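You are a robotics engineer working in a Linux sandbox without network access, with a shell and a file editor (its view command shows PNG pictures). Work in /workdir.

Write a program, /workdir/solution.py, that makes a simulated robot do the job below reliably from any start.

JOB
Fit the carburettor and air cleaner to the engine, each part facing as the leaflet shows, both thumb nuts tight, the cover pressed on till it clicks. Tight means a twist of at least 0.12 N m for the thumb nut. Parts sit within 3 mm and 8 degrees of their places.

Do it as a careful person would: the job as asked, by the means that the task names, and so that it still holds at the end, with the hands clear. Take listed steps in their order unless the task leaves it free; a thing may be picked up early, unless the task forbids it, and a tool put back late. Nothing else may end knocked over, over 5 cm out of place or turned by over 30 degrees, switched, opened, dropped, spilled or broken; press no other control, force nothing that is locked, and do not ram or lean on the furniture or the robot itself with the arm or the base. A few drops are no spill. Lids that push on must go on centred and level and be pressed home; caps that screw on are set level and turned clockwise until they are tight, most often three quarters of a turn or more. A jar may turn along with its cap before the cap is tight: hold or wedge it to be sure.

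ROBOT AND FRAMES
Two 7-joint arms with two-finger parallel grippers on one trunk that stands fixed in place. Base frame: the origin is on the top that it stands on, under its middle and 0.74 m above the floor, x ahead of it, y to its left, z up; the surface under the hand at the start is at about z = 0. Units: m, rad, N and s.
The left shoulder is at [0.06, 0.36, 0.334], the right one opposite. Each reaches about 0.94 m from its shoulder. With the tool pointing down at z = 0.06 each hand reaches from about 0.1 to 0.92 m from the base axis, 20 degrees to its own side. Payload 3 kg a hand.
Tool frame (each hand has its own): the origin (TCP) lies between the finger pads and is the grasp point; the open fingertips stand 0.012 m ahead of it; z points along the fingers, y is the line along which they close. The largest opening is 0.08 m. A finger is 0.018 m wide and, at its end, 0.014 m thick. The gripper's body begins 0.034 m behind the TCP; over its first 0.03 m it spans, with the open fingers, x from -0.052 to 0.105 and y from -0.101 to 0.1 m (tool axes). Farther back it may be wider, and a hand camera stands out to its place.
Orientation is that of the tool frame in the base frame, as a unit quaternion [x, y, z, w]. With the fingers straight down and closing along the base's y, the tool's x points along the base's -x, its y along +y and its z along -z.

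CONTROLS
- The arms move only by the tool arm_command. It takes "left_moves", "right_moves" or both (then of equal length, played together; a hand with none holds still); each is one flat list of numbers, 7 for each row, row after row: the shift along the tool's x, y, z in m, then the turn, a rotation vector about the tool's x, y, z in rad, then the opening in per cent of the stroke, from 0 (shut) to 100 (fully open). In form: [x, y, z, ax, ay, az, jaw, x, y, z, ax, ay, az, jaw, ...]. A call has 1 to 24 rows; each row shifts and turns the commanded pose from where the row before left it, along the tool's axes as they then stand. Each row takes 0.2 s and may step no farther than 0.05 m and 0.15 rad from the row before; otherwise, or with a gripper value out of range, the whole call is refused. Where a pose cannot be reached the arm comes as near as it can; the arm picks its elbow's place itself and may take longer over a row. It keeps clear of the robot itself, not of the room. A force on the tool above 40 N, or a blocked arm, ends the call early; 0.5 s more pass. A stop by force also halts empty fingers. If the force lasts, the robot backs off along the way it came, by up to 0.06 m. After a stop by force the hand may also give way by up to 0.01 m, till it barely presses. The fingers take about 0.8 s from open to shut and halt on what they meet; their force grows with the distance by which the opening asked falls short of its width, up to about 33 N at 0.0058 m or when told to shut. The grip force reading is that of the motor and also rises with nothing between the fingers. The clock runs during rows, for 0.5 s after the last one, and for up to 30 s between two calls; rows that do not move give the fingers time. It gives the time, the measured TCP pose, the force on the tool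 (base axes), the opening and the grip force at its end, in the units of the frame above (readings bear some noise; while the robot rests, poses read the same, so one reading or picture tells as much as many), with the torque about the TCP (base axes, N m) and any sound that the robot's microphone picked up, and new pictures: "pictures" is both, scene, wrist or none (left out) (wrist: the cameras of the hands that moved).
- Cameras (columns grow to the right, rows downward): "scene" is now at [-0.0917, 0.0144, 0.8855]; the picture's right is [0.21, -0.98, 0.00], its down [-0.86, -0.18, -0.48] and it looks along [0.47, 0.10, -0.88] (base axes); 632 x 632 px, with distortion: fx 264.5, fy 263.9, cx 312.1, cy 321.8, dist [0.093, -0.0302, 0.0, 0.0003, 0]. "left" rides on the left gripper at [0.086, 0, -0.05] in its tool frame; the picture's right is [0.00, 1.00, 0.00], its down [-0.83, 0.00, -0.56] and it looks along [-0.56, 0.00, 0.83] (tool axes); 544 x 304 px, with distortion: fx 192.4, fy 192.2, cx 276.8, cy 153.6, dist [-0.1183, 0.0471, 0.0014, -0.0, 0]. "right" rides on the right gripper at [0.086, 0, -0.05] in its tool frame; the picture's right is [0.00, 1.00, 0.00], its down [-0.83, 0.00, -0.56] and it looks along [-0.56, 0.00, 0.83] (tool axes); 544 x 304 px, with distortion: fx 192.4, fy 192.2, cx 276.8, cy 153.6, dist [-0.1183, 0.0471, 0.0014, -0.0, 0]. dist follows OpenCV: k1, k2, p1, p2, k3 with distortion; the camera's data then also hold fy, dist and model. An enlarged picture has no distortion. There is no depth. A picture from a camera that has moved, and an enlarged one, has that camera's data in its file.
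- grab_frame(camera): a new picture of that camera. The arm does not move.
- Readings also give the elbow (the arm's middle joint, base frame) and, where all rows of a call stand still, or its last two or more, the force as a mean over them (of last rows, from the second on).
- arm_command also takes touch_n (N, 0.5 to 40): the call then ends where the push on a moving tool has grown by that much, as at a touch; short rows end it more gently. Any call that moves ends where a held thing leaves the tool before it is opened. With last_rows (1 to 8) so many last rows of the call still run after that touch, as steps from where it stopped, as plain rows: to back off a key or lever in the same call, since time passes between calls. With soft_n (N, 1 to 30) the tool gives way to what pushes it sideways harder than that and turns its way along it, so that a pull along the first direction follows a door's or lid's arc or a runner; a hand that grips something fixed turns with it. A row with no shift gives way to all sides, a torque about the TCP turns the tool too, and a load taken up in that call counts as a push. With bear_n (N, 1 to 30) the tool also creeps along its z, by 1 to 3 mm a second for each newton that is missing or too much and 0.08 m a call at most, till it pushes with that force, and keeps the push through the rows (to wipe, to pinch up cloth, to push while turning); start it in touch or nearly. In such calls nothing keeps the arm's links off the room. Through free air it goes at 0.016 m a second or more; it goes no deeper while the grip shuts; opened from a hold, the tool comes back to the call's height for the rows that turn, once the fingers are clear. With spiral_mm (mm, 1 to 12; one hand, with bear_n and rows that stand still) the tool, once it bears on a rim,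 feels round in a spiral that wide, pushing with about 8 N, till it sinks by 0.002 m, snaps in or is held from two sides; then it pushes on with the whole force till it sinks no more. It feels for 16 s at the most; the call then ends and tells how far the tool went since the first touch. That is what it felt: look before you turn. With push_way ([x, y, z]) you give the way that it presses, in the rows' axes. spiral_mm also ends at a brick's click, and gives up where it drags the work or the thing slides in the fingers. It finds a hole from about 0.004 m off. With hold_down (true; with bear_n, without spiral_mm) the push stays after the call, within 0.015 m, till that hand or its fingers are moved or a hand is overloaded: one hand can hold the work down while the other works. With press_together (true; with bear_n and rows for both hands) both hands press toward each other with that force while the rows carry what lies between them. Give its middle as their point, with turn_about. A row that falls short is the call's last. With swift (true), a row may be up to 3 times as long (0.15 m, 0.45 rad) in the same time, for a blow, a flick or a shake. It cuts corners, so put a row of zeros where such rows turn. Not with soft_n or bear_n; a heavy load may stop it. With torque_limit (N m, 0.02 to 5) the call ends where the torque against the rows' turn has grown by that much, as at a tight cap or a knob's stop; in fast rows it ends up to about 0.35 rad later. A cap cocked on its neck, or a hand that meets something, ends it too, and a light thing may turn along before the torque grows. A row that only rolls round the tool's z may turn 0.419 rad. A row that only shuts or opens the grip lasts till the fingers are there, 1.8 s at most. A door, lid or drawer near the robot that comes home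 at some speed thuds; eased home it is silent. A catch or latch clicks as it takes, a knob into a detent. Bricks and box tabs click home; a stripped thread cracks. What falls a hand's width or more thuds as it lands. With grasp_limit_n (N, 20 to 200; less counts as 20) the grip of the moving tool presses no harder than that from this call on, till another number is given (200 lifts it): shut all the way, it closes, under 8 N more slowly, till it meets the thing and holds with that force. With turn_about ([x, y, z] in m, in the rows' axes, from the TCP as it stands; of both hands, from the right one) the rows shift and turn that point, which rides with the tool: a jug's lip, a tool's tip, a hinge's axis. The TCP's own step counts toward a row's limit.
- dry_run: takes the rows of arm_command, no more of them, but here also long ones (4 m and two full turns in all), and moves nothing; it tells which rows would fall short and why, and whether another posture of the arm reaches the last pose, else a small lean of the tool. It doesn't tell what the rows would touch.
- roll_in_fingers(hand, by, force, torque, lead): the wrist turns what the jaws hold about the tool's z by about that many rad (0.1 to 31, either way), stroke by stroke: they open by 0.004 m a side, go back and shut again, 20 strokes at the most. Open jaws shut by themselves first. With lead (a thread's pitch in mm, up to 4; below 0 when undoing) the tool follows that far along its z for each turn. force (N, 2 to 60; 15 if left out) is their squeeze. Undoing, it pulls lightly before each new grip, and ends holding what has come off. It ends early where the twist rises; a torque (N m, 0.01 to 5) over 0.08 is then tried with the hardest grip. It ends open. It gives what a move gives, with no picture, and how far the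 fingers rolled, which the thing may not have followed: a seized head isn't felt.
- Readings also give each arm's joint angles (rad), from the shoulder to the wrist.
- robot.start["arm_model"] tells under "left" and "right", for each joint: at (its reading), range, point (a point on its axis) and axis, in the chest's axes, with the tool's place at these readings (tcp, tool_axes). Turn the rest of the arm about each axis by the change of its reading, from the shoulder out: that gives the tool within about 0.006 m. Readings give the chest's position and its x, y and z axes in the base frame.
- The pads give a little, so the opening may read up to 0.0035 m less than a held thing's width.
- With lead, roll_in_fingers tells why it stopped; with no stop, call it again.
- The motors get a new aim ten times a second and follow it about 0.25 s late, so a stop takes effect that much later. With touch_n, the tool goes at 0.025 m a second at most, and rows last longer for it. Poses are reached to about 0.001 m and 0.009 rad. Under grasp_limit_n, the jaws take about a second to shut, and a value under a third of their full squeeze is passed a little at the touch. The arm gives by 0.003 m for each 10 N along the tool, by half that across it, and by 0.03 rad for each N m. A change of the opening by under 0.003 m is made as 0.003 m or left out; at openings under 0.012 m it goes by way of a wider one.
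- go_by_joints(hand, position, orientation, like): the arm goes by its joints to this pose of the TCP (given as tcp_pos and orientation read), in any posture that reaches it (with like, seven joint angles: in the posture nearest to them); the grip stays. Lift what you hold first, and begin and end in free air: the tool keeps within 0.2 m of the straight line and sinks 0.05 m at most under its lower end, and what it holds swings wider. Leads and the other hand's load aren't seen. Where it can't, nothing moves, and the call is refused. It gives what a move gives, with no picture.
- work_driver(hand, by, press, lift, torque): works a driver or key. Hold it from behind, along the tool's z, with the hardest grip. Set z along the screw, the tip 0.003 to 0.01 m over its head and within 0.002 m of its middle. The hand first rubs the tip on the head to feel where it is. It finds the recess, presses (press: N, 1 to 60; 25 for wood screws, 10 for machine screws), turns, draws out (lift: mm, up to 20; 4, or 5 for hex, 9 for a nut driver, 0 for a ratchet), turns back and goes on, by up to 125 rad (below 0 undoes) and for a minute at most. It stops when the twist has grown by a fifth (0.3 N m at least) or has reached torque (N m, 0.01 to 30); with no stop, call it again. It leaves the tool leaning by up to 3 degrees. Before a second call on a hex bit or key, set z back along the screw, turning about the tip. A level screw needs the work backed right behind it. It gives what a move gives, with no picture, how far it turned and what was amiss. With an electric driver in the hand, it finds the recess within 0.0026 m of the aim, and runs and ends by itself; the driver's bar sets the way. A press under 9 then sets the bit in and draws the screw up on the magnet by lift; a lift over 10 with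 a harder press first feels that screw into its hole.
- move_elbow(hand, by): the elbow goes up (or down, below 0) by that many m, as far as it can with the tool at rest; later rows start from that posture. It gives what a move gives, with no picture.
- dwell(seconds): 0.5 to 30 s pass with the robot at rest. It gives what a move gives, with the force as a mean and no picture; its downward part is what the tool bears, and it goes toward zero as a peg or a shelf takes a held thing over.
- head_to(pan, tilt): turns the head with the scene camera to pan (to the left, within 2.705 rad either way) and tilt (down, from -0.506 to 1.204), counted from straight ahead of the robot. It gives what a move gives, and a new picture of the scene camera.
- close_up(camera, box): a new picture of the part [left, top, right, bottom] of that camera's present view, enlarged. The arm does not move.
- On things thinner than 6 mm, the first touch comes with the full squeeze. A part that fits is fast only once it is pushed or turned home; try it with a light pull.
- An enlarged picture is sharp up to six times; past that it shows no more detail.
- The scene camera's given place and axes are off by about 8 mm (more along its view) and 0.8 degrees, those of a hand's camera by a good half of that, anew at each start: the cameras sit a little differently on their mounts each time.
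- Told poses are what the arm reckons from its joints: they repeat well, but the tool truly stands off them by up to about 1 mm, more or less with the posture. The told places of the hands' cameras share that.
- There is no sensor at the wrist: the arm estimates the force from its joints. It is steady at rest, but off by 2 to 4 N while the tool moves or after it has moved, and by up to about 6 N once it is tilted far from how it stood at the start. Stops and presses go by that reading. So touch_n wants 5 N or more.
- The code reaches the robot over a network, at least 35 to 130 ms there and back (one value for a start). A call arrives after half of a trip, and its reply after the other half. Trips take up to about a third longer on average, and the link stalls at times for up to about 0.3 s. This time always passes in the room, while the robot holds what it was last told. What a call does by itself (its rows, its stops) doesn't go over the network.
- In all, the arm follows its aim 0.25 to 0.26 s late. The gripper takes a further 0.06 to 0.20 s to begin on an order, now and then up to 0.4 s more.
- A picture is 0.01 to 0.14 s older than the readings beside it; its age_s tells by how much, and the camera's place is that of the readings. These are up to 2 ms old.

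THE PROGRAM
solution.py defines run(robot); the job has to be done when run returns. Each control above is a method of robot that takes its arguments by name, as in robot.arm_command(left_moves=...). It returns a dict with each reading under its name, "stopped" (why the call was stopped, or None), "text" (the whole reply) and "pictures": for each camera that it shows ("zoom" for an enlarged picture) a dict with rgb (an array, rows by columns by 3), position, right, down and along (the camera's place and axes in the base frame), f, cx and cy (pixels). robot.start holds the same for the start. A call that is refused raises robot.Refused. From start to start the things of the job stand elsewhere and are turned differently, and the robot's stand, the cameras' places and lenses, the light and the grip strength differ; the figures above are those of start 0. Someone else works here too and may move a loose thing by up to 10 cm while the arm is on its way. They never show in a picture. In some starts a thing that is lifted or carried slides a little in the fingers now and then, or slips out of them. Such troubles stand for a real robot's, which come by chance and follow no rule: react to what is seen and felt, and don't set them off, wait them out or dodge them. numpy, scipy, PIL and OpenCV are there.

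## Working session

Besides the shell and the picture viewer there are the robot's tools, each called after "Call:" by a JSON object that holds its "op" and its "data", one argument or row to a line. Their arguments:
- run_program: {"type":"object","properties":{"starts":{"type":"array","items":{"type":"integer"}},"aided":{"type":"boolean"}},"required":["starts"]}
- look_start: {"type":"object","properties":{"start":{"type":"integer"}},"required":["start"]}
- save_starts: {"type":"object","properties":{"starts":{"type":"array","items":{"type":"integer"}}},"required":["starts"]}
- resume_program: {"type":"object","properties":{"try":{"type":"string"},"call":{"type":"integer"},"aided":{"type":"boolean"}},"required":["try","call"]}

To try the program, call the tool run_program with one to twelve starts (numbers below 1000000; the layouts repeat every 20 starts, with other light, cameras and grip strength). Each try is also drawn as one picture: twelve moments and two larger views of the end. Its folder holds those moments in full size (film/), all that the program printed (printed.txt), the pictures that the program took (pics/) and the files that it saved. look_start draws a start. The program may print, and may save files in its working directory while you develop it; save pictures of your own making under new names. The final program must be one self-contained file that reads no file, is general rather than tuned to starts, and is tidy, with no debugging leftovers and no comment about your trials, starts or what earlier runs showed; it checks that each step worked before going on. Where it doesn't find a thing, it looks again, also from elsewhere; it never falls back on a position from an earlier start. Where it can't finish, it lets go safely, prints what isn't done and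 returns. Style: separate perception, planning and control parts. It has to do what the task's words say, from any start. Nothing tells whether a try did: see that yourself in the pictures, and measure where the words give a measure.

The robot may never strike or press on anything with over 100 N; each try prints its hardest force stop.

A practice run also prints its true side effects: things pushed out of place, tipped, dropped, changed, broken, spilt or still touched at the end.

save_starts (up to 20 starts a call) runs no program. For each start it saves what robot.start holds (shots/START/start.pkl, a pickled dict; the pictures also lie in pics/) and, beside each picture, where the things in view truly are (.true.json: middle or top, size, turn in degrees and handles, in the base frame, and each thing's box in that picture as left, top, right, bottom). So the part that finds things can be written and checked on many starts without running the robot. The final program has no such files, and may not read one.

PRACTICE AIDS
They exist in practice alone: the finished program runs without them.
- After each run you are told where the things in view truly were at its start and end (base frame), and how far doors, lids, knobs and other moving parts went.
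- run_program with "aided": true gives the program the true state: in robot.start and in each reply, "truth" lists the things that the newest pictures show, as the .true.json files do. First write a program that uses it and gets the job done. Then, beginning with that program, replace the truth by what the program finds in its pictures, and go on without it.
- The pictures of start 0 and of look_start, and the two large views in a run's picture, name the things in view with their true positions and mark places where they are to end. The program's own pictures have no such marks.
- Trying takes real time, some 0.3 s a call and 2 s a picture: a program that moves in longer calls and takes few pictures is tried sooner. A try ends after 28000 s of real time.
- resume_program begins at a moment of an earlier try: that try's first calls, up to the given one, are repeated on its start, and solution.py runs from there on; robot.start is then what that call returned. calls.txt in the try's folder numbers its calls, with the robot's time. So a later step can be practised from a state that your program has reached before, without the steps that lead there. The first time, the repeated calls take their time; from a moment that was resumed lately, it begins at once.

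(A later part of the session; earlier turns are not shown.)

```bash
cd /workdir && cat src/c_perception.py
```

```text
# =============================================================================
# Perception
# =============================================================================

class View:
    """An undistorted picture of a hand camera, with the hand's state when it was taken."""

    def __init__(self, picture, tool, opening, mount):
        self.rgb = picture['rgb']
        self.focal, self.centre = picture['f'], np.array([picture['cx'], picture['cy']])
        self.size = np.array(self.rgb.shape[1::-1])
        self.tool, self.mount = tool, mount
        self.fingers = ([block(*box) for box in finger_boxes(opening)], tool)
        self.tone = cv2.GaussianBlur(np.log(self.rgb.astype(np.float32) + 25), (0, 0), 0.9)
        self.shares = None

    @property
    def camera(self):
        return self.tool @ self.mount

    def project(self, points):
        """Pixels of points that are given in the camera's frame."""
        return points[..., :2] / np.maximum(points[..., 2:], 0.01) * self.focal + self.centre

    def pixels(self, points):
        return self.project(apply(inverse(self.camera), np.atleast_2d(points)))

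    def inside(self, pixels, border=2):
        return np.all((pixels > border) & (pixels < self.size - 1 - border), axis=-1)

    def pixel_size(self, point):
        return apply(inverse(self.camera), np.atleast_2d(point))[0, 2] / self.focal

    def colour_share(self, colour):
        """For each pixel, how surely it has this colour of the palette rather than another."""
        if self.shares is None:
            self.shares = colour_shares(self.tone)
        return self.shares[colour]


def sample(image, pixels):
    pixels = np.asarray(pixels, np.float32)
    flat = pixels.reshape(len(pixels), -1, 2)
    values = cv2.remap(image, flat, None, cv2.INTER_LINEAR, borderMode=cv2.BORDER_REPLICATE)
    return values.reshape(pixels.shape[:-1] + image.shape[2:])


def colour_shares(tone):
    """Softly sorts the pixels into the palette, by hue far more than by brightness."""
    axes = np.array([[12, -12, 0], [4.5, 4.5, -9], [0.9, 0.9, 0.9]], np.float32).T
    palette = np.log(np.array(list(PALETTE.values()), np.float32) + 25) @ axes
    score = (tone.reshape(-1, 3) @ axes) @ palette.T - 0.5 * (palette ** 2).sum(1)
    score = np.exp(np.maximum(score - score.max(1, keepdims=True), -30))
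    score /= score.sum(1, keepdims=True)
    return {name: score[:, k].reshape(tone.shape[:2]).copy() for k, name in enumerate(PALETTE)}


RAY_STEPS = np.array([2, 6, 1.2, 3, 4.5, 8, 10, 13, 16, 20, 24, 28, 33, 38, 44, 50, 57, 65]) * MM
SCREEN_STEPS = np.linspace(0.12, 0.9, 45) ** 2


def visible_edges(shape, pose, view, screens=(), thorough=True):
    """The shape's edges and the limbs of its shafts, as far as the camera can see them.

    Screens are other bodies that may hide it, each as its solids and its pose.
    """
    eye = (inverse(pose) @ view.camera)[:3, 3]
    edges = [shape.edges]
    for x, radius, low, high in np.reshape(shape.shafts, (-1, 4)) * MM:
        spread = np.arccos(min(radius / np.hypot(eye[0] - x, eye[1]), 1))
        heights = np.arange(low, high, 2 * MM)
        for angle in np.arctan2(eye[1], eye[0] - x) + np.array([spread, -spread]):
            limb = np.tile([x + radius * np.cos(angle), radius * np.sin(angle), 0, 0, 0, 1],
                           (len(heights), 1))
            limb[:, 2] = heights
            edges.append(limb)
    edges = np.vstack(edges)
    sight = eye - edges[:, :3]
    sight /= np.linalg.norm(sight, axis=1, keepdims=True)
    rays = edges[:, None, :3] + sight[:, None] * RAY_STEPS[:None if thorough else 2, None]
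    seen = clearance(shape.solids, rays).min(1) > -0.25 * MM
    seen &= np.abs((sight * edges[:, 3:]).sum(1)) < 0.96
    edges = edges[seen]
    if thorough:
        rays = edges[:, None, :3] + (eye - edges[:, None, :3]) * SCREEN_STEPS[:, None]
        for solids, place in (view.fingers, *screens):
            clear = clearance(solids, apply(inverse(place) @ pose, rays)).min(1) > 0.7 * MM
            edges, rays = edges[clear], rays[clear]
    return edges


def project_edges(view, relative, edges):
    """Pixels and image normals of edges, for a pose relative to the camera."""
    pixels = view.project(apply(relative, edges[:, :3]))
    along = view.project(apply(relative, edges[:, :3] + 0.1 * MM * edges[:, 3:])) - pixels
    along /= np.linalg.norm(along, axis=1, keepdims=True) + 1e-12
    return pixels, along[:, ::-1] * [1, -1]


def nearest_edges(view, pixels, normals, reach):
    """How far along each normal the picture has a clear edge, and whether it has one."""
    offsets = np.arange(-np.ceil(reach) - 2, np.ceil(reach) + 2.1, 0.5)
    spots = pixels[:, None] + offsets[:, None] * normals[:, None]
    sideways = normals[:, None, ::-1] * [1.5, -1.5]
    profile = sum(sample(view.tone, spots + k * sideways) for k in (-1, 0, 1)) / 3
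    slope = np.linalg.norm(profile[:, 3:] - profile[:, :-3], axis=2) / 1.5
    before, here, after = slope[:, :-2], slope[:, 1:-1], slope[:, 2:]
    offsets = offsets[1:-4] + 0.75
    peak = (here >= before) & (here > after) & (here > 0.022)
    merit = peak * here / (here + 0.08) * np.exp(-0.5 * (offsets / (0.6 * reach)) ** 2)
    best = (np.arange(len(pixels)), merit.argmax(1))
    bend = np.minimum(before[best] - 2 * here[best] + after[best], -1e-9)
    offset = offsets[best[1]] + np.clip(0.25 * (before[best] - after[best]) / bend, -0.25, 0.25)
    return offset, peak[best] & view.inside(pixels + offset[:, None] * normals)


@dataclass
class Sighting:
    pose: np.ndarray
    support: float          # share of the edges that the views bear out
    colour: float           # share of the part's surface that has its colour

    @property
    def merit(self):
        return self.support + 0.3 * self.colour


FREE = np.array([5 * MM, 5 * MM, 5 * MM, 0.15, 0.15, 0.15])
LEVEL = np.array([5 * MM, 5 * MM, 2 * MM, 1e-4, 1e-4, 0.15])
REACHES = np.array([2.5, 2, 1.4, 1, 0.7, 0.7]) * MM


def edge_errors(view, edges, poses, reach):
    """Offsets of the picture's edges from those of poses[0], their rates toward the other
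    poses, and the share that agrees. The unit is what an edge can be trusted to."""
    relative = inverse(view.camera) @ poses
    pixel = max(apply(relative[0], edges[:, :3])[:, 2].mean() / view.focal, 0.05 * MM)
    grain = max(1.0, 0.35 * MM / pixel)
    pixels, normals = project_edges(view, relative[0], edges)
    offset, found = nearest_edges(view, pixels, normals, max(reach / pixel, 1.5))
    rates = ((view.project(apply(relative[1:], edges[:, :3])) - pixels) * normals).sum(2).T
    agreeing = (found & (np.abs(offset) < 1.3 * grain)).sum()
    return (offset[found] / grain, rates[found] / grain,
            agreeing / max(view.inside(pixels).sum(), 0.6 * len(pixels)))


def colour_agreement(shape, view, pose):
    shares = [sample(view.colour_share(colour), view.pixels(apply(pose, points))).mean()
              for colour, points in shape.colours]
    return float(np.mean(shares))


def refine(shape, views, guess, spread=FREE, screens=()):
    """The pose, expected within spread of the guess, that fits the edges in the views best."""
    centred, x = guess @ frame(shape.middle), np.zeros(6)
    probes = np.vstack([np.zeros(6), np.eye(6) * 1e-5])
    seen = [(view, visible_edges(shape, guess, view, screens)) for view in views]
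    if any(len(edges) < 12 for _, edges in seen):
        return Sighting(guess, 0.0, 0.0)
    for reach in REACHES:
        poses = np.array([nudged(centred, x + probe) for probe in probes]) @ frame(-shape.middle)
        errors, rates, supports = zip(*(edge_errors(*entry, poses, reach) for entry in seen))
        errors, rates, step = np.concatenate(errors), np.vstack(rates) * 1e5, np.zeros(6)
        for width in np.geomspace(max(reach / (0.5 * MM), 1.0), 0.7, 4):
            weighted = rates.T / (1 + ((errors - rates @ step) / width) ** 2)
            step = np.linalg.solve(weighted @ rates + np.diag(spread ** -2),
                                   weighted @ errors - x * spread ** -2)
        x = x + step
    pose = nudged(centred, x) @ frame(-shape.middle)
    return Sighting(pose, min(supports), colour_agreement(shape, views[-1], pose))


def solve_mount(views, flanges):
    """The camera's true mount and the flange's pose, from where each view alone put the flange.

    Also returns by how much each view disagrees with that, in metres.
    """
    points = ENGINE.edges[::6, :3]
    first = levelled(flanges[0], FLANGE_Z)
    seen = [view.project(apply(inverse(view.camera) @ nearest_twin(ENGINE, flange, first), points))
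            for view, flange in zip(views, flanges)]
    sizes = [view.pixel_size(first[:3, 3]) for view in views]
    spread = np.array([8 * MM] * 3 + [0.02] * 3 + [0.03, 0.03, 0.5 * MM, 0.002, 0.002, 0.1])

    def errors(x):
        mount, flange = nudged(CAMERA_MOUNT, x[:6]), nudged(first, x[6:])
        return [(view.project(apply(inverse(view.tool @ mount) @ flange, points)) - pixels) * size
                for view, pixels, size in zip(views, seen, sizes)]

    x = least_squares(lambda x: np.r_[np.ravel(errors(x)) / (0.8 * MM), x / spread],
                      np.zeros(12), x_scale=spread).x
    misfits = np.sqrt(np.mean(np.square(errors(x)), axis=(1, 2)) * 2)
    return nudged(CAMERA_MOUNT, x[:6]), nudged(first, x[6:]), misfits


def match(shape, view, guesses, slack, spread=FREE, screens=(), tries=3):
    """Slides each guess over the picture by up to slack, and refines the likeliest ones."""
    pixel = view.pixel_size(apply(guesses[0], shape.middle[None]))
    scale = min(1.0, pixel / (min(1.1 * MM, shape.radius / 14)))
    span = int(np.ceil(slack / pixel * scale))
    small = cv2.resize(view.tone, None, fx=scale, fy=scale, interpolation=cv2.INTER_AREA)
    across, down = (cv2.Sobel(small, cv2.CV_32F, k, 1 - k, scale=0.125) for k in (1, 0))
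    bearing = np.dstack([(across ** 2 - down ** 2).sum(2), 2 * (across * down).sum(2)])
    bearing /= (across ** 2 + down ** 2).sum(2)[..., None] + 0.06 ** 2
    bearing = np.pad(cv2.GaussianBlur(bearing, (0, 0), 0.8), [(span, span), (span, span), (0, 0)])
    windows = sliding_window_view(bearing, (2 * span + 1, 2 * span + 1), (0, 1))
    camera, ranked = view.camera, []
    for guess in guesses:
        edges = visible_edges(shape, guess, view, screens, thorough=len(guesses) < 10)[::2]
        relative = inverse(camera) @ guess
        pixels, normals = project_edges(view, relative, edges)
        shown = view.inside(pixels, 1 / scale)
        if shown.sum() < 8:
            continue
        u, v = np.round((pixels[shown] + 0.5) * scale - 0.5).astype(int).T
        nx, ny = normals[shown].T
        wanted = np.c_[nx ** 2 - ny ** 2, 2 * nx * ny].astype(np.float32)
        score = np.tensordot(wanted, windows[v, u], 2) / np.sqrt(len(edges))
        row, column = np.unravel_index(score.argmax(), score.shape)
        slide = camera[:3, :2] @ (np.array([column, row]) - span) * pixel / scale
        ranked.append((score.max(), frame(slide) @ guess))
    ranked.sort(key=lambda entry: -entry[0])
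    found = [refine(shape, [view], pose, spread, screens) for _, pose in ranked[:tries]]
    return max(found, key=lambda sighting: sighting.merit, default=Sighting(guesses[0], 0.0, 0.0))


WORK_AREA = np.array([[0.11, -0.8], [0.6, 0.8]])


def colour_spots(view, colour, radius, height, count):
    """Points at a height where the view shows a patch of the colour, the clearest first."""
    camera, cell = view.camera, max(radius / 8, 1.5 * MM)
    corners = np.array([[0, 0], [1, 0], [0, 1], [1, 1]]) * view.size
    rays = np.c_[(corners - view.centre) / view.focal, np.ones(4)] @ camera[:3, :3].T
    ground = camera[:2, 3] + rays[:, :2] * (camera[2, 3] - height) / np.maximum(-rays[:, 2:], 0.3)
    low, high = np.maximum(ground.min(0), WORK_AREA[0]), np.minimum(ground.max(0), WORK_AREA[1])
    if np.any(high - low < 2 * cell):
        return []
    grid = np.stack(np.meshgrid(*map(np.arange, low, high, (cell, cell)), [height], indexing='ij'), -1)[:, :, 0]
    pixels = view.pixels(grid)
    patch = sample(view.colour_share(colour), pixels) * view.inside(pixels).astype(np.float32)
    size = radius / cell
    offsets = np.arange(-int(1.7 * size), int(1.7 * size) + 1)
    distance = np.hypot(*np.meshgrid(offsets, offsets))
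    disc, rim = distance <= size, (distance > 1.2 * size) & (distance <= 1.7 * size)
    response = cv2.filter2D(patch, -1, disc / disc.sum() - rim / rim.sum(), borderType=cv2.BORDER_CONSTANT)
    peaks = (response == cv2.dilate(response, disc.astype(np.uint8))) & (response > 0.06)
    order = np.argsort(-response[peaks])[:count]
    return list(zip(response[peaks][order], grid[peaks][order]))


def postures(shape, middle):
    """The ways in which the shape may lie with its middle at a point."""
    yaws = np.arange(0, 2 * np.pi / shape.fold, 12 * DEG) if shape.fold else [0.0]
    leans = [np.eye(4)]
    if shape.height > 10 * MM and shape.radius > 20 * MM:
        angles = (0.25, 0.5) if shape is INSULATOR else () if shape.fold else (0.15,)
        leans += [turn(angle * np.cos(way), angle * np.sin(way))
                  for angle in angles for way in np.arange(8) * np.pi / 4]
    turns = [lean @ turn(z=yaw) for lean in leans for yaw in yaws]
    turns += [turn(z=yaw) @ rest for rest in shape.rests for yaw in np.arange(0, np.pi, 15 * DEG)]
    return [frame(middle) @ turned @ frame(-shape.middle) for turned in turns]


def settle(shape, views, sighting, screens=()):
    """Tries the sighting level and facing the other way, and keeps what fits best."""
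    if shape.fold == 1:
        other = refine(shape, views, sighting.pose @ turn(z=np.pi), screens=screens)
        sighting = max(sighting, other, key=lambda entry: entry.merit)
    if tilt(sighting.pose) < 6 * DEG:
        middle = apply(sighting.pose, shape.middle[None])[0]
        flat = frame(middle) @ turn(z=heading(sighting.pose)) @ frame(-shape.middle)
        flat = refine(shape, views, flat, LEVEL, screens)
        if flat.support > sighting.support - 0.03:
            return flat
    return sighting


def identify(shape, view, middle, slack, screens=()):
    """Looks for the shape, lying any way, near a point."""
    sighting = match(shape, view, postures(shape, middle), slack, screens=screens, tries=4)
    return settle(shape, [view], sighting, screens)


def track(shape, view, pose, slack, screens=()):
    """Looks for the shape near a pose, and failing that lying any way around there."""
    sighting = settle(shape, [view], match(shape, view, [pose], slack, screens=screens), screens)
    if sighting.support < 0.85:
        other = identify(shape, view, apply(pose, shape.middle[None])[0], 2 * slack, screens)
        sighting = max(sighting, other, key=lambda entry: entry.merit)
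    return replace(sighting, pose=nearest_twin(shape, sighting.pose, pose))


def face_engine(view, flange):
    """The flange's pose with x toward the spark plug, where the stand lies bare."""
    poses = [flange @ twin for twin in twins(ENGINE)]
    return max(poses, key=lambda pose: sample(view.colour_share('blue'),
                                              view.pixels(apply(pose, BARE_STAND))).mean())
```

```bash
cd /workdir && cat src/d_planning.py
```

```text
# =============================================================================
# Planning
# =============================================================================

SIDES = {'left': 1, 'right': -1}
CRUISE = 0.30               # height at which the tool travels
HOVER, NEAR = 0.08, 0.025   # the stops on the way down to a grasp
ENTRY, GATE = 0.006, 0.06   # heights of a held part above what it is put on


class Chain:
    """The kinematics of one arm."""

    def __init__(self, start, side):
        model = start['arm_model'][side]
        chest = frame(start['chest position'], np.array(start['chest axes']).T)
        axes = np.array(model['axis']) @ chest[:3, :3].T
        self.axes = axes / np.linalg.norm(axes, axis=1, keepdims=True)
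        self.points = apply(chest, np.array(model['point']))
        self.rest = np.array(model['at'])
        self.low, self.high = np.array(model['range']).T
        self.tool = chest @ frame(model['tcp'], np.array(model['tool_axes']).T)
        self.shoulder = self.points[0]
        self.roll_sense = np.sign(self.axes[6] @ self.tool[:3, 2])

    def forward(self, joints):
        """Tool poses and Jacobians for rows of joint angles."""
        pose, points, axes = np.tile(np.eye(4), (len(joints), 1, 1)), [], []
        for point, axis, angles in zip(self.points, self.axes, (joints - self.rest).T):
            points.append(pose[:, :3, :3] @ point + pose[:, :3, 3])
            axes.append(pose[:, :3, :3] @ axis)
            cross = np.zeros((4, 4))
            cross[:3] = np.c_[np.cross(np.eye(3), axis), np.cross(point, axis)]
            angles = angles[:, None, None]
            pose = pose @ (np.eye(4) + np.sin(angles) * cross + (1 - np.cos(angles)) * (cross @ cross))
        pose, points, axes = pose @ self.tool, np.stack(points, 1), np.stack(axes, 1)
        jacobian = np.concatenate([np.cross(axes, pose[:, None, :3, 3] - points), 0.3 * axes], 2)
        return pose, jacobian.transpose(0, 2, 1)

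    def solve(self, targets, joints, rounds):
        """Joint angles near the given ones that reach the targets, and the errors that remain."""
        low, high = self.low + 0.05, self.high - 0.05
        for _ in range(rounds):
            poses, jacobian = self.forward(joints)
            twist = Rotation.from_matrix(targets[:, :3, :3] @ poses[:, :3, :3].transpose(0, 2, 1))
            error = np.c_[targets[:, :3, 3] - poses[:, :3, 3], 0.3 * twist.as_rotvec()]
            for _ in range(2):
                flipped = jacobian.transpose(0, 2, 1)
                step = (flipped @ np.linalg.solve(jacobian @ flipped + 1e-4 * np.eye(6), error[..., None]))[..., 0]
                stuck = ((joints <= low) & (step < 0)) | ((joints >= high) & (step > 0))
                jacobian = jacobian * ~stuck[:, None]
            step *= 0.4 / np.maximum(np.abs(step).max(1, keepdims=True), 0.4)
            joints = np.clip(joints + step, low, high)
        return joints, np.linalg.norm(error, axis=1)

    def strain(self, joints):
        """How awkward postures are: near the joints' stops, or with elbow or wrist turned out."""
        room = np.minimum(joints - self.low, self.high - joints)
        return (np.exp(-room / 0.15).sum(1) + 0.15 * joints[:, 2] ** 2 + 0.15 * joints[:, 4] ** 2
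                + 0.03 * (joints[:, 6] - (self.low[6] + self.high[6]) / 2) ** 2)

    def follow(self, routes, wrists=(0.0,)):
        """For routes of poses (n, stops, 4, 4): the strain of following each, infinite where
        the arm cannot, and its joint angles at the last stop."""
        reach = routes[:, 0, :2, 3] - self.shoulder[:2]
        bearing = np.arctan2(reach[:, 1], reach[:, 0]) * self.axes[0, 2]
        seeds = np.array([(0, 0.1, 0, 2.4, wrist, 0.6 if wrist == 0 else 0, roll)
                          for wrist in wrists for roll in (-2.6, -0.8, 1.0)])
        joints = np.tile(seeds, (len(routes), 1))
        joints[:, 0] = np.repeat(bearing, len(seeds))
        strain = np.zeros(len(joints))
        for k, targets in enumerate(np.repeat(routes, len(seeds), 0).transpose(1, 0, 2, 3)):
            alive = np.isfinite(strain)
            if alive.any():
                joints[alive], error = self.solve(targets[alive], joints[alive], 8 if k else 22)
                strain[alive] = np.where(error < 0.5 * MM,
                                         np.maximum(strain[alive], self.strain(joints[alive])), np.inf)
        best = strain.reshape(len(routes), -1).argmin(1) + np.arange(len(routes)) * len(seeds)
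        return strain[best], joints[best]

    def posture(self, pose):
        strain, joints = self.follow(pose[None, None])
        return joints[0] if np.isfinite(strain[0]) else None


@dataclass(eq=False)
class Part:
    shape: Shape
    pose: np.ndarray = None         # None while it is not known where the part is
    step: Step = None               # set once it is on the engine

    @property
    def body(self):
        return self.shape.solids, self.pose

    @property
    def middle(self):
        return apply(self.pose, self.shape.middle[None])[0]


class Scene:
    """What is known of the bench."""

    def __init__(self):
        self.engine = self.bench = None
        self.parts = [Part(step.shape) for step in LEAFLET]

    def stack(self, without=None):
        return [part for part in self.parts if part.step and part is not without]

    def loose(self, without=None):
        return [part for part in self.parts
                if part.pose is not None and not part.step and part is not without]

    def move_engine(self, engine):
        for part in self.stack():
            part.pose = engine @ inverse(self.engine) @ part.pose
        self.engine = engine

    def top(self, without=None):
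        """The height of the engine with what is on it."""
        return max([self.engine[2, 3] + STUD_HEIGHT * MM]
                   + [part.pose[2, 3] + part.shape.height for part in self.stack(without)])

    def bodies(self, without=None):
        return [(BENCH, self.bench), (ENGINE_BODY, self.engine),
                *(part.body for part in self.stack(without) + self.loose(without))]

    def guide(self, step):
        """The pose of what the step's part is lined up with."""
        if step.guide is ENGINE:
            return self.engine
        return next(part.pose for part in self.stack() if part.shape is step.guide)

    def seat(self, step):
        """Where the step's part belongs."""
        guide = self.guide(step)
        return shift(*(guide[:2, 3] - self.engine[:2, 3])) @ self.engine @ step.seat

    def free_spots(self, part):
        """Places on the board with the most room to set the part down."""
        spots = apply(self.bench, np.array([(x, y, 0) for x in np.arange(-340, 341, 40)
                                            for y in np.arange(-80, 81, 40)]) * MM)
        spots[:, 2] = BOARD_Z + 0.02
        room = np.min([clearance(solids, apply(inverse(pose), spots))
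                       for solids, pose in self.bodies(part)[1:]], 0)
        spots = spots[np.argsort(-room)[:6]]
        return [shift(x, y, BOARD_Z) @ turn(z=yaw) for x, y, _ in spots
                for yaw in np.arange(4) * np.pi / 2]


def least_clearance(bodies, points, enough=0.02):
    """The least distance of the points from the bodies, as far as it is under enough."""
    for solids, pose in bodies:
        local = apply(inverse(pose), points)
        for solid in solids:
            low, high, radius, half_x, half_y, at_x, at_y = solid[:7]
            close = local[(local[:, 2] < high + enough) & (np.abs(local[:, 0] - at_x) < half_x + radius + enough)
                          & (np.abs(local[:, 1] - at_y) < half_y + radius + enough)]
            if len(close):
                enough = min(enough, clearance([solid], close).min())
            if enough < 0:
                return enough
    return enough


@dataclass
class Fetch:
    """A way to pick a part up."""
    side: str
    grip: Grip
    hold: np.ndarray        # the tool's pose in the part's frame
    cost: float
    gate: np.ndarray = None         # where the way down begins
    joints: np.ndarray = None       # the arm's posture there


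@dataclass
class Delivery:
    """A way to bring a held part to a goal."""
    goal: np.ndarray        # the part's pose
    drop: float             # how far above the goal the hand has to let go
    gate: np.ndarray
    joints: np.ndarray
    cost: float


class Planner:
    def __init__(self, start, scene):
        self.scene = scene
        self.chains = {side: Chain(start, side) for side in SIDES}
        self.columns = [([prism(-340, 100, 80)], frame(chain.shoulder)) for chain in self.chains.values()]

    def holds(self, part):
        """Every grip of the part in which the hand comes from above, with its cost."""
        shape = part.shape
        for twin in twins(shape, 12, flipped=True):
            for grip in shape.grips:
                centred = grip.point[1] == 0 and shape.fold != 1
                for angle in [grip.angle] if centred else [grip.angle, grip.angle + 180]:
                    for pitch in shape.pitches:
                        hold = (twin @ frame(np.array(grip.point) * MM)
                                @ pointing_down(angle * DEG, pitch * DEG) @ shift(z=grip.bite * MM - FINGERTIP))
                        if tilt(part.pose @ hold) > 128 * DEG:
                            yield grip, hold, grip.cost + (pitch / 40) ** 2 + abs(pitch) / 100

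    def way_up(self, side, grasp):
        """The poses from a grasp up to the height of travel, away from the arm's own column."""
        hover = grasp @ shift(z=-HOVER)
        shoulder = self.chains[side].shoulder[:2]
        reach = hover[:2, 3] - shoulder
        reach *= max(1, 0.33 / np.linalg.norm(reach))
        gate = frame((*(shoulder + reach), max(CRUISE, hover[2, 3])), grasp[:3, :3])
        return [grasp, grasp @ shift(z=-NEAR), hover, between(hover, gate, 0.33), between(hover, gate, 0.67), gate]

    def fetches(self, part):
        """The ways to pick the part up, the best first."""
        others = self.scene.bodies(part) + self.columns
        clear = []
        for grip, hold, cost in self.holds(part):
            points = hand_points(grip.opening)
            for lift in (0, 2 * MM, 4 * MM)[:1 if tilt(part.pose) < 5 * DEG and grip.bite < 4 else 3]:
                grasp = shift(z=lift) @ part.pose @ hold
                room = least_clearance(others, apply(grasp, points), 8 * MM)
                if room > 1 * MM and least_clearance([part.body], apply(grasp, points), MM) > 0.4 * MM:
                    clear.append((grip, grasp, cost + 60 * (8 * MM - room) + 100 * lift))
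                    break
        for wrists in ((0.0,), (2.5, -2.5)) if clear else ():
            fetches = []
            for side, chain in self.chains.items():
                routes = np.array([self.way_up(side, grasp) for _, grasp, _ in clear])
                far = abs(part.pose[1, 3] - chain.shoulder[1])
                for (grip, grasp, cost), route, strain, joints in zip(clear, routes, *chain.follow(routes, wrists)):
                    if np.isfinite(strain):
                        hold = inverse(part.pose) @ grasp
                        fetches.append((Fetch(side, grip, hold, cost + strain + 2 * far, route[-1], joints), route))
            for fetch, route in sorted(fetches, key=lambda entry: entry[0].cost):
                points = hand_points(fetch.grip.opening)
                if all(least_clearance(others, apply(pose, points), margin) >= margin
                       for pose, margin in zip(route[1:], np.array([2, 10, 15, 15, 15]) * MM)):
                    yield fetch

    def lookout(self, part, hold, goal, guide):
        """A pose above the goal from which the camera sees past the held part to the guide."""
        tool = shift(z=self.scene.top(part) + GATE - goal[2, 3]) @ goal @ hold
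        if guide is None:
            return tool
        eye = (tool @ CAMERA_MOUNT)[:3, 3]
        back = np.r_[tool[:2, 0] / np.linalg.norm(tool[:2, 0]), 0]
        sight = apply(tool @ inverse(hold), part.shape.edges[:, :3]) - eye
        shadow = eye + sight * ((self.scene.top(part) - eye[2]) / np.minimum(sight[:, 2:], -0.02))
        overlap = ((shadow - goal[:3, 3]) @ back).max() + guide.radius
        return frame(-back * np.clip(overlap, 0, 0.1)) @ tool

    def delivery(self, side, part, grip, hold, goals, max_drop, guide=None):
        """The best way to bring the part, held like this, to one of the goals; or None."""
        bodies = self.scene.bodies(part) + self.columns
        tools = [goal @ hold for goal in goals]
        gates = [self.lookout(part, hold, goal, guide) for goal in goals]
        strains, joints = self.chains[side].follow(np.array(
            [(tool, between(tool, gate, 0.5), gate) for tool, gate in zip(tools, gates)]))
        points = np.vstack([hand_points(grip.width * MM)[::2], hand_points(grip.release)])
        best = None
        for k in np.argsort(strains):
            if strains[k] >= (best.cost if best else np.inf):
                break
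            drop = 0.0
            while drop <= max_drop:
                room = least_clearance(bodies, apply(shift(z=drop) @ tools[k], points), MM)
                if room >= 0.7 * MM:
                    break
                drop += max(MM - room, MM)
            cost = strains[k] + 15 * drop
            if drop <= max_drop and (best is None or cost < best.cost):
                best = Delivery(goals[k], drop, gates[k], joints[k], cost)
        return best

    def transfers(self, part, goals, max_drop, guide=None):
        """Pairs of a fetch and a delivery that bring the part to one of the goals, good ones first."""
        found = []
        for fetch in self.fetches(part):
            while found and (len(found) > 3 or found[0][0] <= fetch.cost):
                yield found.pop(0)[1:]
            upright = np.eye(4) if fetch.hold[2, 2] < 0 else twins(part.shape, 1, True)[-1]
            delivery = self.delivery(fetch.side, part, fetch.grip, fetch.hold,
                                     [goal @ upright for goal in goals], max_drop, guide)
            if delivery:
                found.append((fetch.cost + delivery.cost, fetch, delivery))
                found.sort(key=lambda entry: entry[0])
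        yield from (entry[1:] for entry in found)

    def viewpoint(self, side, target, distance, yaw=0.0, pitch=0.35, angle=25 * DEG):
        """A tool pose whose camera sees the target at this distance and angle from the fingers.

        The yaw counts from the direction in which the arm reaches out.
        """
        reach = target[:2] - self.chains[side].shoulder[:2]
        turned = pointing_down(np.arctan2(reach[1], reach[0]) + yaw, pitch)
        sight = CAMERA_MOUNT[:3, 3] + distance * np.array([-np.sin(angle), 0, np.cos(angle)])
        return frame(target - turned[:3, :3] @ sight) @ turned
```

```bash
cd /workdir && cat src/e_control.py src/f_job.py
```

```text
# =============================================================================
# Control
# =============================================================================

ROW_TIME, ROWS_PER_CALL = 0.2, 24
ROW_TURN, ROW_ROLL = 0.13, 0.415            # rad in a row, and in a row that only rolls
FAST, STEADY, SLOW = 0.2, 0.1, 0.025        # m/s
TOUCH = 7.0                                 # N


class Setback(Exception):
    """Something did not go as planned; the step may be tried again."""


class Hand:
    """One arm with its gripper and its camera."""

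    def __init__(self, robot, side):
        self.robot, self.side = robot, side
        self.lens = robot.start['pictures'][side]
        self.mount = CAMERA_MOUNT
        self.jaws = STROKE
        self.note(robot.start)

    def note(self, reply, aim=None):
        """Takes in a reply. Rows go on from the aim, about which the measured pose scatters."""
        self.pose = frame(reply[self.side + '_tcp_pos'],
                          Rotation.from_quat(reply[self.side + '_orientation']).as_matrix())
        self.opening = reply[self.side + '_gripper_width']
        self.joints = np.array(reply[self.side + '_joint angles'])
        self.force = np.array(reply[self.side + '_force'])
        self.stopped, self.text = reply['stopped'], reply['text']
        self.aim = self.pose if aim is None or self.stopped else aim

    def play(self, rows, **options):
        """Plays rows of shift, turn and opening. Returns whether all of them ran."""
        for first in range(0, len(rows), ROWS_PER_CALL):
            call, aim = np.array(rows[first:first + ROWS_PER_CALL], float), self.aim
            for row in call:
                aim = aim @ shift(*row[:3]) @ turn(*row[3:6])
            call[:, 6] *= 100 / STROKE
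            self.note(self.robot.arm_command(**{self.side + '_moves': call.ravel().tolist()}, **options), aim)
            if self.stopped:
                return False
        return True

    def rows(self, stops, speed):
        """Rows along straight lines through the stops."""
        rows, here = [], self.aim
        for stop in stops:
            step = step_between(here, stop)
            count = max(np.linalg.norm(step[:3]) / (speed * ROW_TIME), np.linalg.norm(step[3:]) / ROW_TURN)
            count = int(np.ceil(count - 1e-6))
            for _ in range(count):
                axes = here[:3, :3].T
                rows.append([*(axes @ step[:3] / count), *(axes @ step[3:] / count), self.jaws])
                here = nudged(here, step / count)
        return rows

    def arrive(self, target):
        if not is_near(self.pose, target, 4 * MM, 2 * DEG):
            self.aim = self.pose
            raise Setback('the arm fell short')
        self.aim = between(self.aim, self.pose, 0.25)

    def glide(self, *stops, speed=STEADY):
        if not self.play(self.rows(stops, speed)):
            raise Setback('the arm met something')
        self.arrive(stops[-1])

    def feel(self, target, force=TOUCH):
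        """Moves slowly till the tool touches something. Returns how far it stayed short."""
        self.play(self.rows([target], SLOW), touch_n=force)
        return np.linalg.norm(self.pose[:3, 3] - target[:3, 3])

    def can_follow(self, stops):
        rows = np.array(self.rows(stops, FAST)[:ROWS_PER_CALL])
        rows[:, 6] *= 100 / STROKE
        reply = self.robot.dry_run(**{self.side + '_moves': rows.ravel().tolist()})
        return 'every row is in reach' in reply['text']

    def travel(self, target, joints):
        """Goes by the joints through free air. Returns whether the robot would."""
        try:
            reply = self.robot.go_by_joints(
                hand=self.side, position=target[:3, 3].tolist(), like=joints.tolist(),
                orientation=Rotation.from_matrix(target[:3, :3]).as_quat().tolist())
        except self.robot.Refused:
            return False
        self.note(reply, target)
        self.arrive(target)
        return True

    def open(self, opening):
        self.jaws = opening
        self.play([[0] * 6 + [opening]] * 2)

    def shut(self, force):
        self.jaws = 0.0
        self.play([[0] * 7] * 2, grasp_limit_n=force)

    def roll_rows(self, angle, opening):
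        count = int(np.ceil(abs(angle) / ROW_ROLL))
        return [[0] * 5 + [angle / count, opening]] * count

    def roll(self, angle):
        if not self.play(self.roll_rows(angle, self.jaws)):
            raise Setback('the fingers met something as they turned')

    def stroke(self, angle, push):
        """Grips hard, leans on what it holds and turns it; then lets go and winds back."""
        opening = self.jaws
        rows = [[0] * 7, [0, 0, push, 0, 0, 0, 0], *self.roll_rows(angle, 0),
                [0] * 6 + [opening], [0, 0, -push, 0, 0, 0, opening], *self.roll_rows(-angle, opening)]
        if not self.play(rows, grasp_limit_n=200):
            raise Setback('a stroke was stopped')

    def look(self, points=None, margin=0.0):
        """A view that takes in the points and a margin round them; without points, all there is."""
        size = np.array(self.lens['rgb'].shape[1::-1])
        low, high = np.zeros(2), size
        if points is not None:
            local = apply(inverse(self.pose @ self.mount), np.atleast_2d(points))
            local[:, 2] = np.maximum(local[:, 2], 0.03)
            corners = np.vstack([local + (x * margin, y * margin, 0) for x in (-1, 1) for y in (-1, 1)])
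            corners[:, :2] = np.clip(corners[:, :2] / corners[:, 2:], -1.6, 1.6) * corners[:, 2:]
            matrix = np.array([[self.lens['f'], 0, self.lens['cx']], [0, self.lens['f'], self.lens['cy']], [0, 0, 1]])
            pixels = cv2.projectPoints(corners, np.zeros(3), np.zeros(3), matrix, np.array(self.lens['dist']))[0][:, 0]
            half = np.clip(np.ptp(pixels, axis=0) / 2, size / 12, size / 2)
            middle = np.clip((pixels.min(0) + pixels.max(0)) / 2, half, size - half)
            low, high = middle - half, middle + half
        reply = self.robot.close_up(camera=self.side, box=[int(edge) for edge in (*low, *high)])
        return View(reply['pictures']['zoom'], self.pose, self.opening, self.mount)


# =============================================================================
# The job
# =============================================================================

ATTEMPTS = 6
STROKE_TURN = 10 * ROW_ROLL


class GiveUp(Exception):
    """The job cannot be finished."""


def outline_points(shape, pose):
    return apply(pose, shape.edges[::3, :3])


def is_sure(sighting):
    return sighting.support > 0.6 and sighting.merit > 0.75


class Job:
    def __init__(self, robot):
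        self.scene = Scene()
        self.planner = Planner(robot.start, self.scene)
        self.hands = {side: Hand(robot, side) for side in SIDES}
        self.hand = None            # the one at work
        self.way_out = []           # poses that lead it back up to free air
        self.held = None
        self.calibrated, self.parked, self.done = set(), set(), []

    def run(self):
        self.find_engine()
        self.search(self.scene.parts)
        for step in LEAFLET:
            self.fit(step)
            self.done.append(step)

    # ---- getting about ------------------------------------------------------

    def withdraw(self):
        if self.way_out:
            way, self.way_out = self.way_out, []
            self.hand.glide(way[0])
            if way[1:]:
                self.hand.glide(*way[1:], speed=FAST)

    def go(self, hand, pose):
        joints = self.planner.chains[hand.side].posture(pose)
        return joints is not None and hand.travel(pose, joints)

    def park(self, side):
        if side not in self.parked:
            self.go(self.hands[side], shift(0.3, 0.66 * SIDES[side], 0.38) @ pointing_down(0.9 * SIDES[side]))
            self.parked.add(side)

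    def take_turn(self, side):
        """Puts one hand to work, with the other out of its way."""
        self.withdraw()
        self.park(next(other for other in SIDES if other != side))
        self.parked.discard(side)
        self.hand = self.hands[side]
        if side not in self.calibrated and self.scene.engine is not None:
            self.calibrate()
        return self.hand

    # ---- looking ------------------------------------------------------------

    def overview(self, side, x, y):
        """The whole picture of a hand's camera from high over a place on the bench, or None."""
        hand = self.take_turn(side)
        return hand.look() if self.go(hand, shift(x, y, 0.42) @ pointing_down(0, 0.35)) else None

    def find_engine(self):
        for side, y in (('right', -0.1), ('left', 0.1), ('right', -0.3), ('left', 0.3)):
            view = self.overview(side, 0.365, y)
            for _, spot in colour_spots(view, 'blue', 0.11, 0.02, 2) if view else ():
                spot[2] = FLANGE_Z
                if not self.go(self.hand, self.planner.viewpoint(side, spot, 0.34)):
                    continue
                sighting = identify(ENGINE, self.hand.look(spot, 0.1), spot, 0.07)
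                if is_sure(sighting):
                    engine = face_engine(self.hand.look(spot, 0.18), levelled(sighting.pose, FLANGE_Z))
                    self.scene.engine = self.scene.bench = engine
                    return
        raise GiveUp('the engine is not to be seen')

    def calibrate(self):
        """Finds how the camera sits on the hand, from views of the flange from several sides."""
        hand, engine = self.hand, self.scene.engine
        target = engine[:3, 3] + (0, 0, STUD_HEIGHT * MM / 2)
        views, flanges = [], []
        for distance, yaw, pitch, angle in ((0.34, 0, 0.35, 12), (0.21, -75, 0, 38), (0.22, 0, -0.1, 32),
                                            (0.21, 105, 0, 38), (0.24, 20, 0.3, 52), (0.26, -40, 0.1, 30),
                                            (0.26, 60, 0.1, 30)):
            if len(views) == 5:
                break
            if self.go(hand, self.planner.viewpoint(hand.side, target, distance, yaw * DEG, pitch, angle * DEG)):
                view = hand.look(outline_points(ENGINE, engine), 0.025)
                sighting = match(ENGINE, view, [engine @ turn(z=a) for a in (-0.06, 0, 0.06)], 0.03)
                if is_sure(sighting):
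                    views.append(view)
                    flanges.append(sighting.pose)
        if len(views) < 3:
            raise GiveUp(f'the {hand.side} camera does not make out the flange')
        hand.mount, flange, _ = solve_mount(views, flanges)
        self.scene.move_engine(nearest_twin(ENGINE, levelled(flange, FLANGE_Z), engine))
        self.calibrated.add(hand.side)

    def search(self, parts):
        """Looks over the bench, from one place after another, till the parts are found."""
        middle = self.scene.bench[1, 3]
        for x, y in ((0.365, -0.24), (0.365, 0.24), (0.33, 0.05), (0.33, -0.05), (0.33, 0.42), (0.33, -0.42),
                     (0.45, -0.15), (0.45, 0.15)):
            missing = [part for part in parts if part.pose is None]
            if not missing:
                return
            view = self.overview('left' if y > 0 else 'right', x, middle + y)
            for part in sorted(missing, key=lambda part: -part.shape.radius) if view else ():
                self.seek(part, view)

    def seek(self, part, overview):
        """Zooms in on the patches of the part's colour till one of them is the part."""
        shape, scene = part.shape, self.scene
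        colour, points = shape.colours[0]
        radius = 1.25 * np.hypot(*points[0, :2]) + 2 * MM
        for _, spot in colour_spots(overview, colour, radius, BOARD_Z + shape.height, 6):
            taken = [(ENGINE_BODY, scene.engine)] + [other.body for other in scene.loose() + scene.stack()]
            if abs(spot[1] - overview.camera[1, 3]) > 0.33 or least_clearance(taken, spot[None]) < 3 * MM:
                continue
            spot[2] = BOARD_Z + max(shape.height / 2, 8 * MM)
            slack = 0.008 + shape.radius / 2
            sighting = identify(shape, self.hand.look(spot, shape.radius + slack), spot, slack)
            middle = apply(sighting.pose, shape.middle[None])
            if is_sure(sighting) and all(np.linalg.norm(other.middle - middle) > shape.radius
                                         for other in scene.loose() if other.shape is shape):
                part.pose = sighting.pose
                return

    def screens(self, without=None):
        """What may hide a thing on the engine from the camera."""
        bodies = [part.body for part in self.scene.stack() if part.shape is not without]
        if self.held:
            bodies.append((self.held.shape.solids, self.hand.pose @ inverse(self.hold)))
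        return bodies if without is ENGINE else bodies + [(ENGINE.solids[1:], self.scene.engine)]

    def sight_guide(self, step):
        """Measures again what the step's part is lined up with."""
        guide, pose = step.guide, self.scene.guide(step)
        view = self.hand.look(outline_points(guide, pose), 0.006)
        sighting = match(guide, view, [pose], 0.004, LEVEL, self.screens(guide))
        if sighting.support < 0.6:
            raise Setback(f'the {guide.name} is not where it was')
        self.scene.move_engine(sighting.pose @ inverse(pose) @ self.scene.engine)

    def sight_held(self):
        """Measures how the part sits in the fingers."""
        hand, part = self.hand, self.held
        pose = hand.pose @ inverse(self.hold)
        sighting = match(part.shape, hand.look(outline_points(part.shape, pose), 0.008), [pose], 0.006)
        if not is_sure(sighting):
            raise Setback('it is not in the fingers as it should be')
        self.hold = inverse(nearest_twin(part.shape, sighting.pose, pose)) @ hand.pose

    # ---- handling -----------------------------------------------------------

    def fit(self, step):
        for _ in range(ATTEMPTS):
            try:
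                return self.attempt(step)
            except Setback as setback:
                print(f'{step.shape.name}: {setback}')
                self.recover()
        raise GiveUp(f'the {step.shape.name} would not go on')

    def recover(self):
        if self.held:
            raise GiveUp('held')
        self.withdraw()

    def attempt(self, step):
        scene, shape = self.scene, step.shape
        spare = [part for part in scene.parts if part.shape is shape and not part.step]
        part = next((part for part in spare if part.pose is not None), spare[0])
        self.search([part])
        if part.pose is None:
            raise GiveUp(f'the {shape.name} is not to be found')
        goals = [scene.seat(step) @ twin for twin in twins(shape)]
        for fetch, delivery in self.planner.transfers(part, goals, (step.guided - step.level) * MM, step.guide):
            if self.approach(part, fetch):
                break
        else:
            raise GiveUp(f'the {shape.name} is out of reach')
        self.pick(part, fetch)
        self.insert(part, step, fetch.grip, delivery)
        self.check_seated(part, step)
        if shape is NUT:
            self.tighten(part, step)

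    def approach(self, part, fetch):
        """Takes the hand to the top of the way down. Returns whether the arm can go all of it."""
        hand = self.take_turn(fetch.side)
        grasp = part.pose @ fetch.hold
        return hand.travel(fetch.gate, fetch.joints) and hand.can_follow([grasp @ shift(z=-HOVER), grasp])

    def pick(self, part, fetch):
        hand, shape, planned, views = self.hand, part.shape, part.pose, []
        hand.jaws = fetch.grip.opening
        for back, speed in ((HOVER, FAST), (NEAR, STEADY)):
            self.way_out.insert(0, hand.aim)
            hand.glide(part.pose @ fetch.hold @ shift(z=-back), speed=speed)
            views.append(hand.look(outline_points(shape, part.pose), 0.015))
            sighting = track(shape, views[-1], part.pose, 0.012)
            if not is_sure(sighting):
                part.pose = None
                raise Setback('it is no longer where it was')
            if len(views) > 1 and is_near(sighting.pose, part.pose, 3 * MM, 8 * DEG):
                sighting = settle(shape, views, refine(shape, views, sighting.pose))
            part.pose = nearest_twin(shape, sighting.pose, planned)
            if not is_near(part.pose, planned, 0.015, 12 * DEG):
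                raise Setback('it lies otherwise than it seemed')
        grasp = part.pose @ fetch.hold
        hand.glide(grasp @ shift(z=-0.8 * NEAR), speed=SLOW)
        if hand.feel(grasp) > 3 * MM:
            raise Setback('the fingers touched something on the way down')
        hand.shut(shape.squeeze)
        if not self.is_gripping(fetch.grip):
            hand.open(fetch.grip.opening)
            raise Setback('the fingers did not close on it')
        self.held, self.hold = part, inverse(part.pose) @ hand.pose
        self.withdraw()

    def is_gripping(self, grip):
        return max(grip.width - 5, 1) < self.hand.opening / MM < grip.width + 2.5

    def insert(self, part, step, grip, delivery):
        hand, scene = self.hand, self.scene
        if not hand.travel(delivery.gate, delivery.joints):
            raise Setback('the arm cannot take it to the engine')
        for _ in range(3):
            self.sight_held()
            self.sight_guide(step)
            goal = nearest_twin(part.shape, scene.seat(step), delivery.goal)
            entry = shift(z=scene.top() + ENTRY - goal[2, 3]) @ goal
            self.way_out = [shift(z=0.03) @ entry @ self.hold, delivery.gate]
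            hand.glide(self.way_out[0], shift(z=0.004) @ entry @ self.hold)
            self.sight_held()
            hand.glide(entry @ self.hold, speed=SLOW)
            hand.feel(shift(z=delivery.drop - 1.5 * MM) @ goal @ self.hold)
            level = (hand.pose @ inverse(self.hold) @ frame(part.shape.middle))[2, 3] - part.shape.height / 2
            if level - scene.engine[2, 3] < step.guided * MM:
                break
            self.withdraw()
        else:
            raise Setback('it does not find its place')
        if part.shape is COVER:
            self.press_cover()
        hand.open(grip.release)
        self.held, part.step, part.pose = None, step, scene.seat(step)
        self.withdraw()

    def press_cover(self):
        hand = self.hand
        hand.play([[0, 0, 0.001, 0, 0, 0, 0]] * 16)

    def check_seated(self, part, step):
        shape = part.shape
        view = self.hand.look(outline_points(shape, part.pose), 0.012)
        guesses = [shift(z=rise * MM) @ part.pose for rise in ((6.5,) if shape is NUT else (0,))]
        sighting = match(shape, view, guesses, 0.004, screens=[(ENGINE.solids[1:], self.scene.engine)])
        self.last_check = sighting

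    def tighten(self, part, step):
        hand, chain = self.hand, self.planner.chains[self.hand.side]
        seat = self.scene.seat(step)
        grip = NUT.grips[0]
        reach = seat[:2, 3] - chain.shoulder[:2]
        tool = frame(seat[:3, 3] + (0, 0, NUT.height + 2 * MM)) @ pointing_down(np.arctan2(reach[1], reach[0]))
        gate = shift(z=0.07) @ tool
        if not self.go(hand, gate):
            raise Setback('the nut is out of reach')
        hand.jaws = grip.release + 2 * MM
        self.way_out = [gate]
        hand.glide(shift(z=0.025) @ tool)
        nut = self.sight_nut(shift(z=6.5 * MM) @ seat)
        tool[:2, 3] = nut[:2, 3]
        hand.glide(shift(z=0.022) @ tool, speed=SLOW)
        if hand.feel(tool) > 3 * MM:
            raise Setback('the fingers touched something on the way down')
        middle = (chain.low[6] + chain.high[6]) / 2
        hand.roll((middle - hand.joints[6]) * chain.roll_sense - STROKE_TURN / 2)
        for _ in range(16):
            hand.stroke(STROKE_TURN, 1.0 * MM)
            nut = self.sight_nut(nut)
        self.withdraw()

    def sight_nut(self, pose):
        view = self.hand.look(outline_points(NUT, pose), 0.008)
        return match(NUT, view, [pose], 0.003, LEVEL).pose


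def run(robot):
    job = Job(robot)
    try:
        job.run()
    except GiveUp as why:
        print(f'Not finished: {why}.')
```

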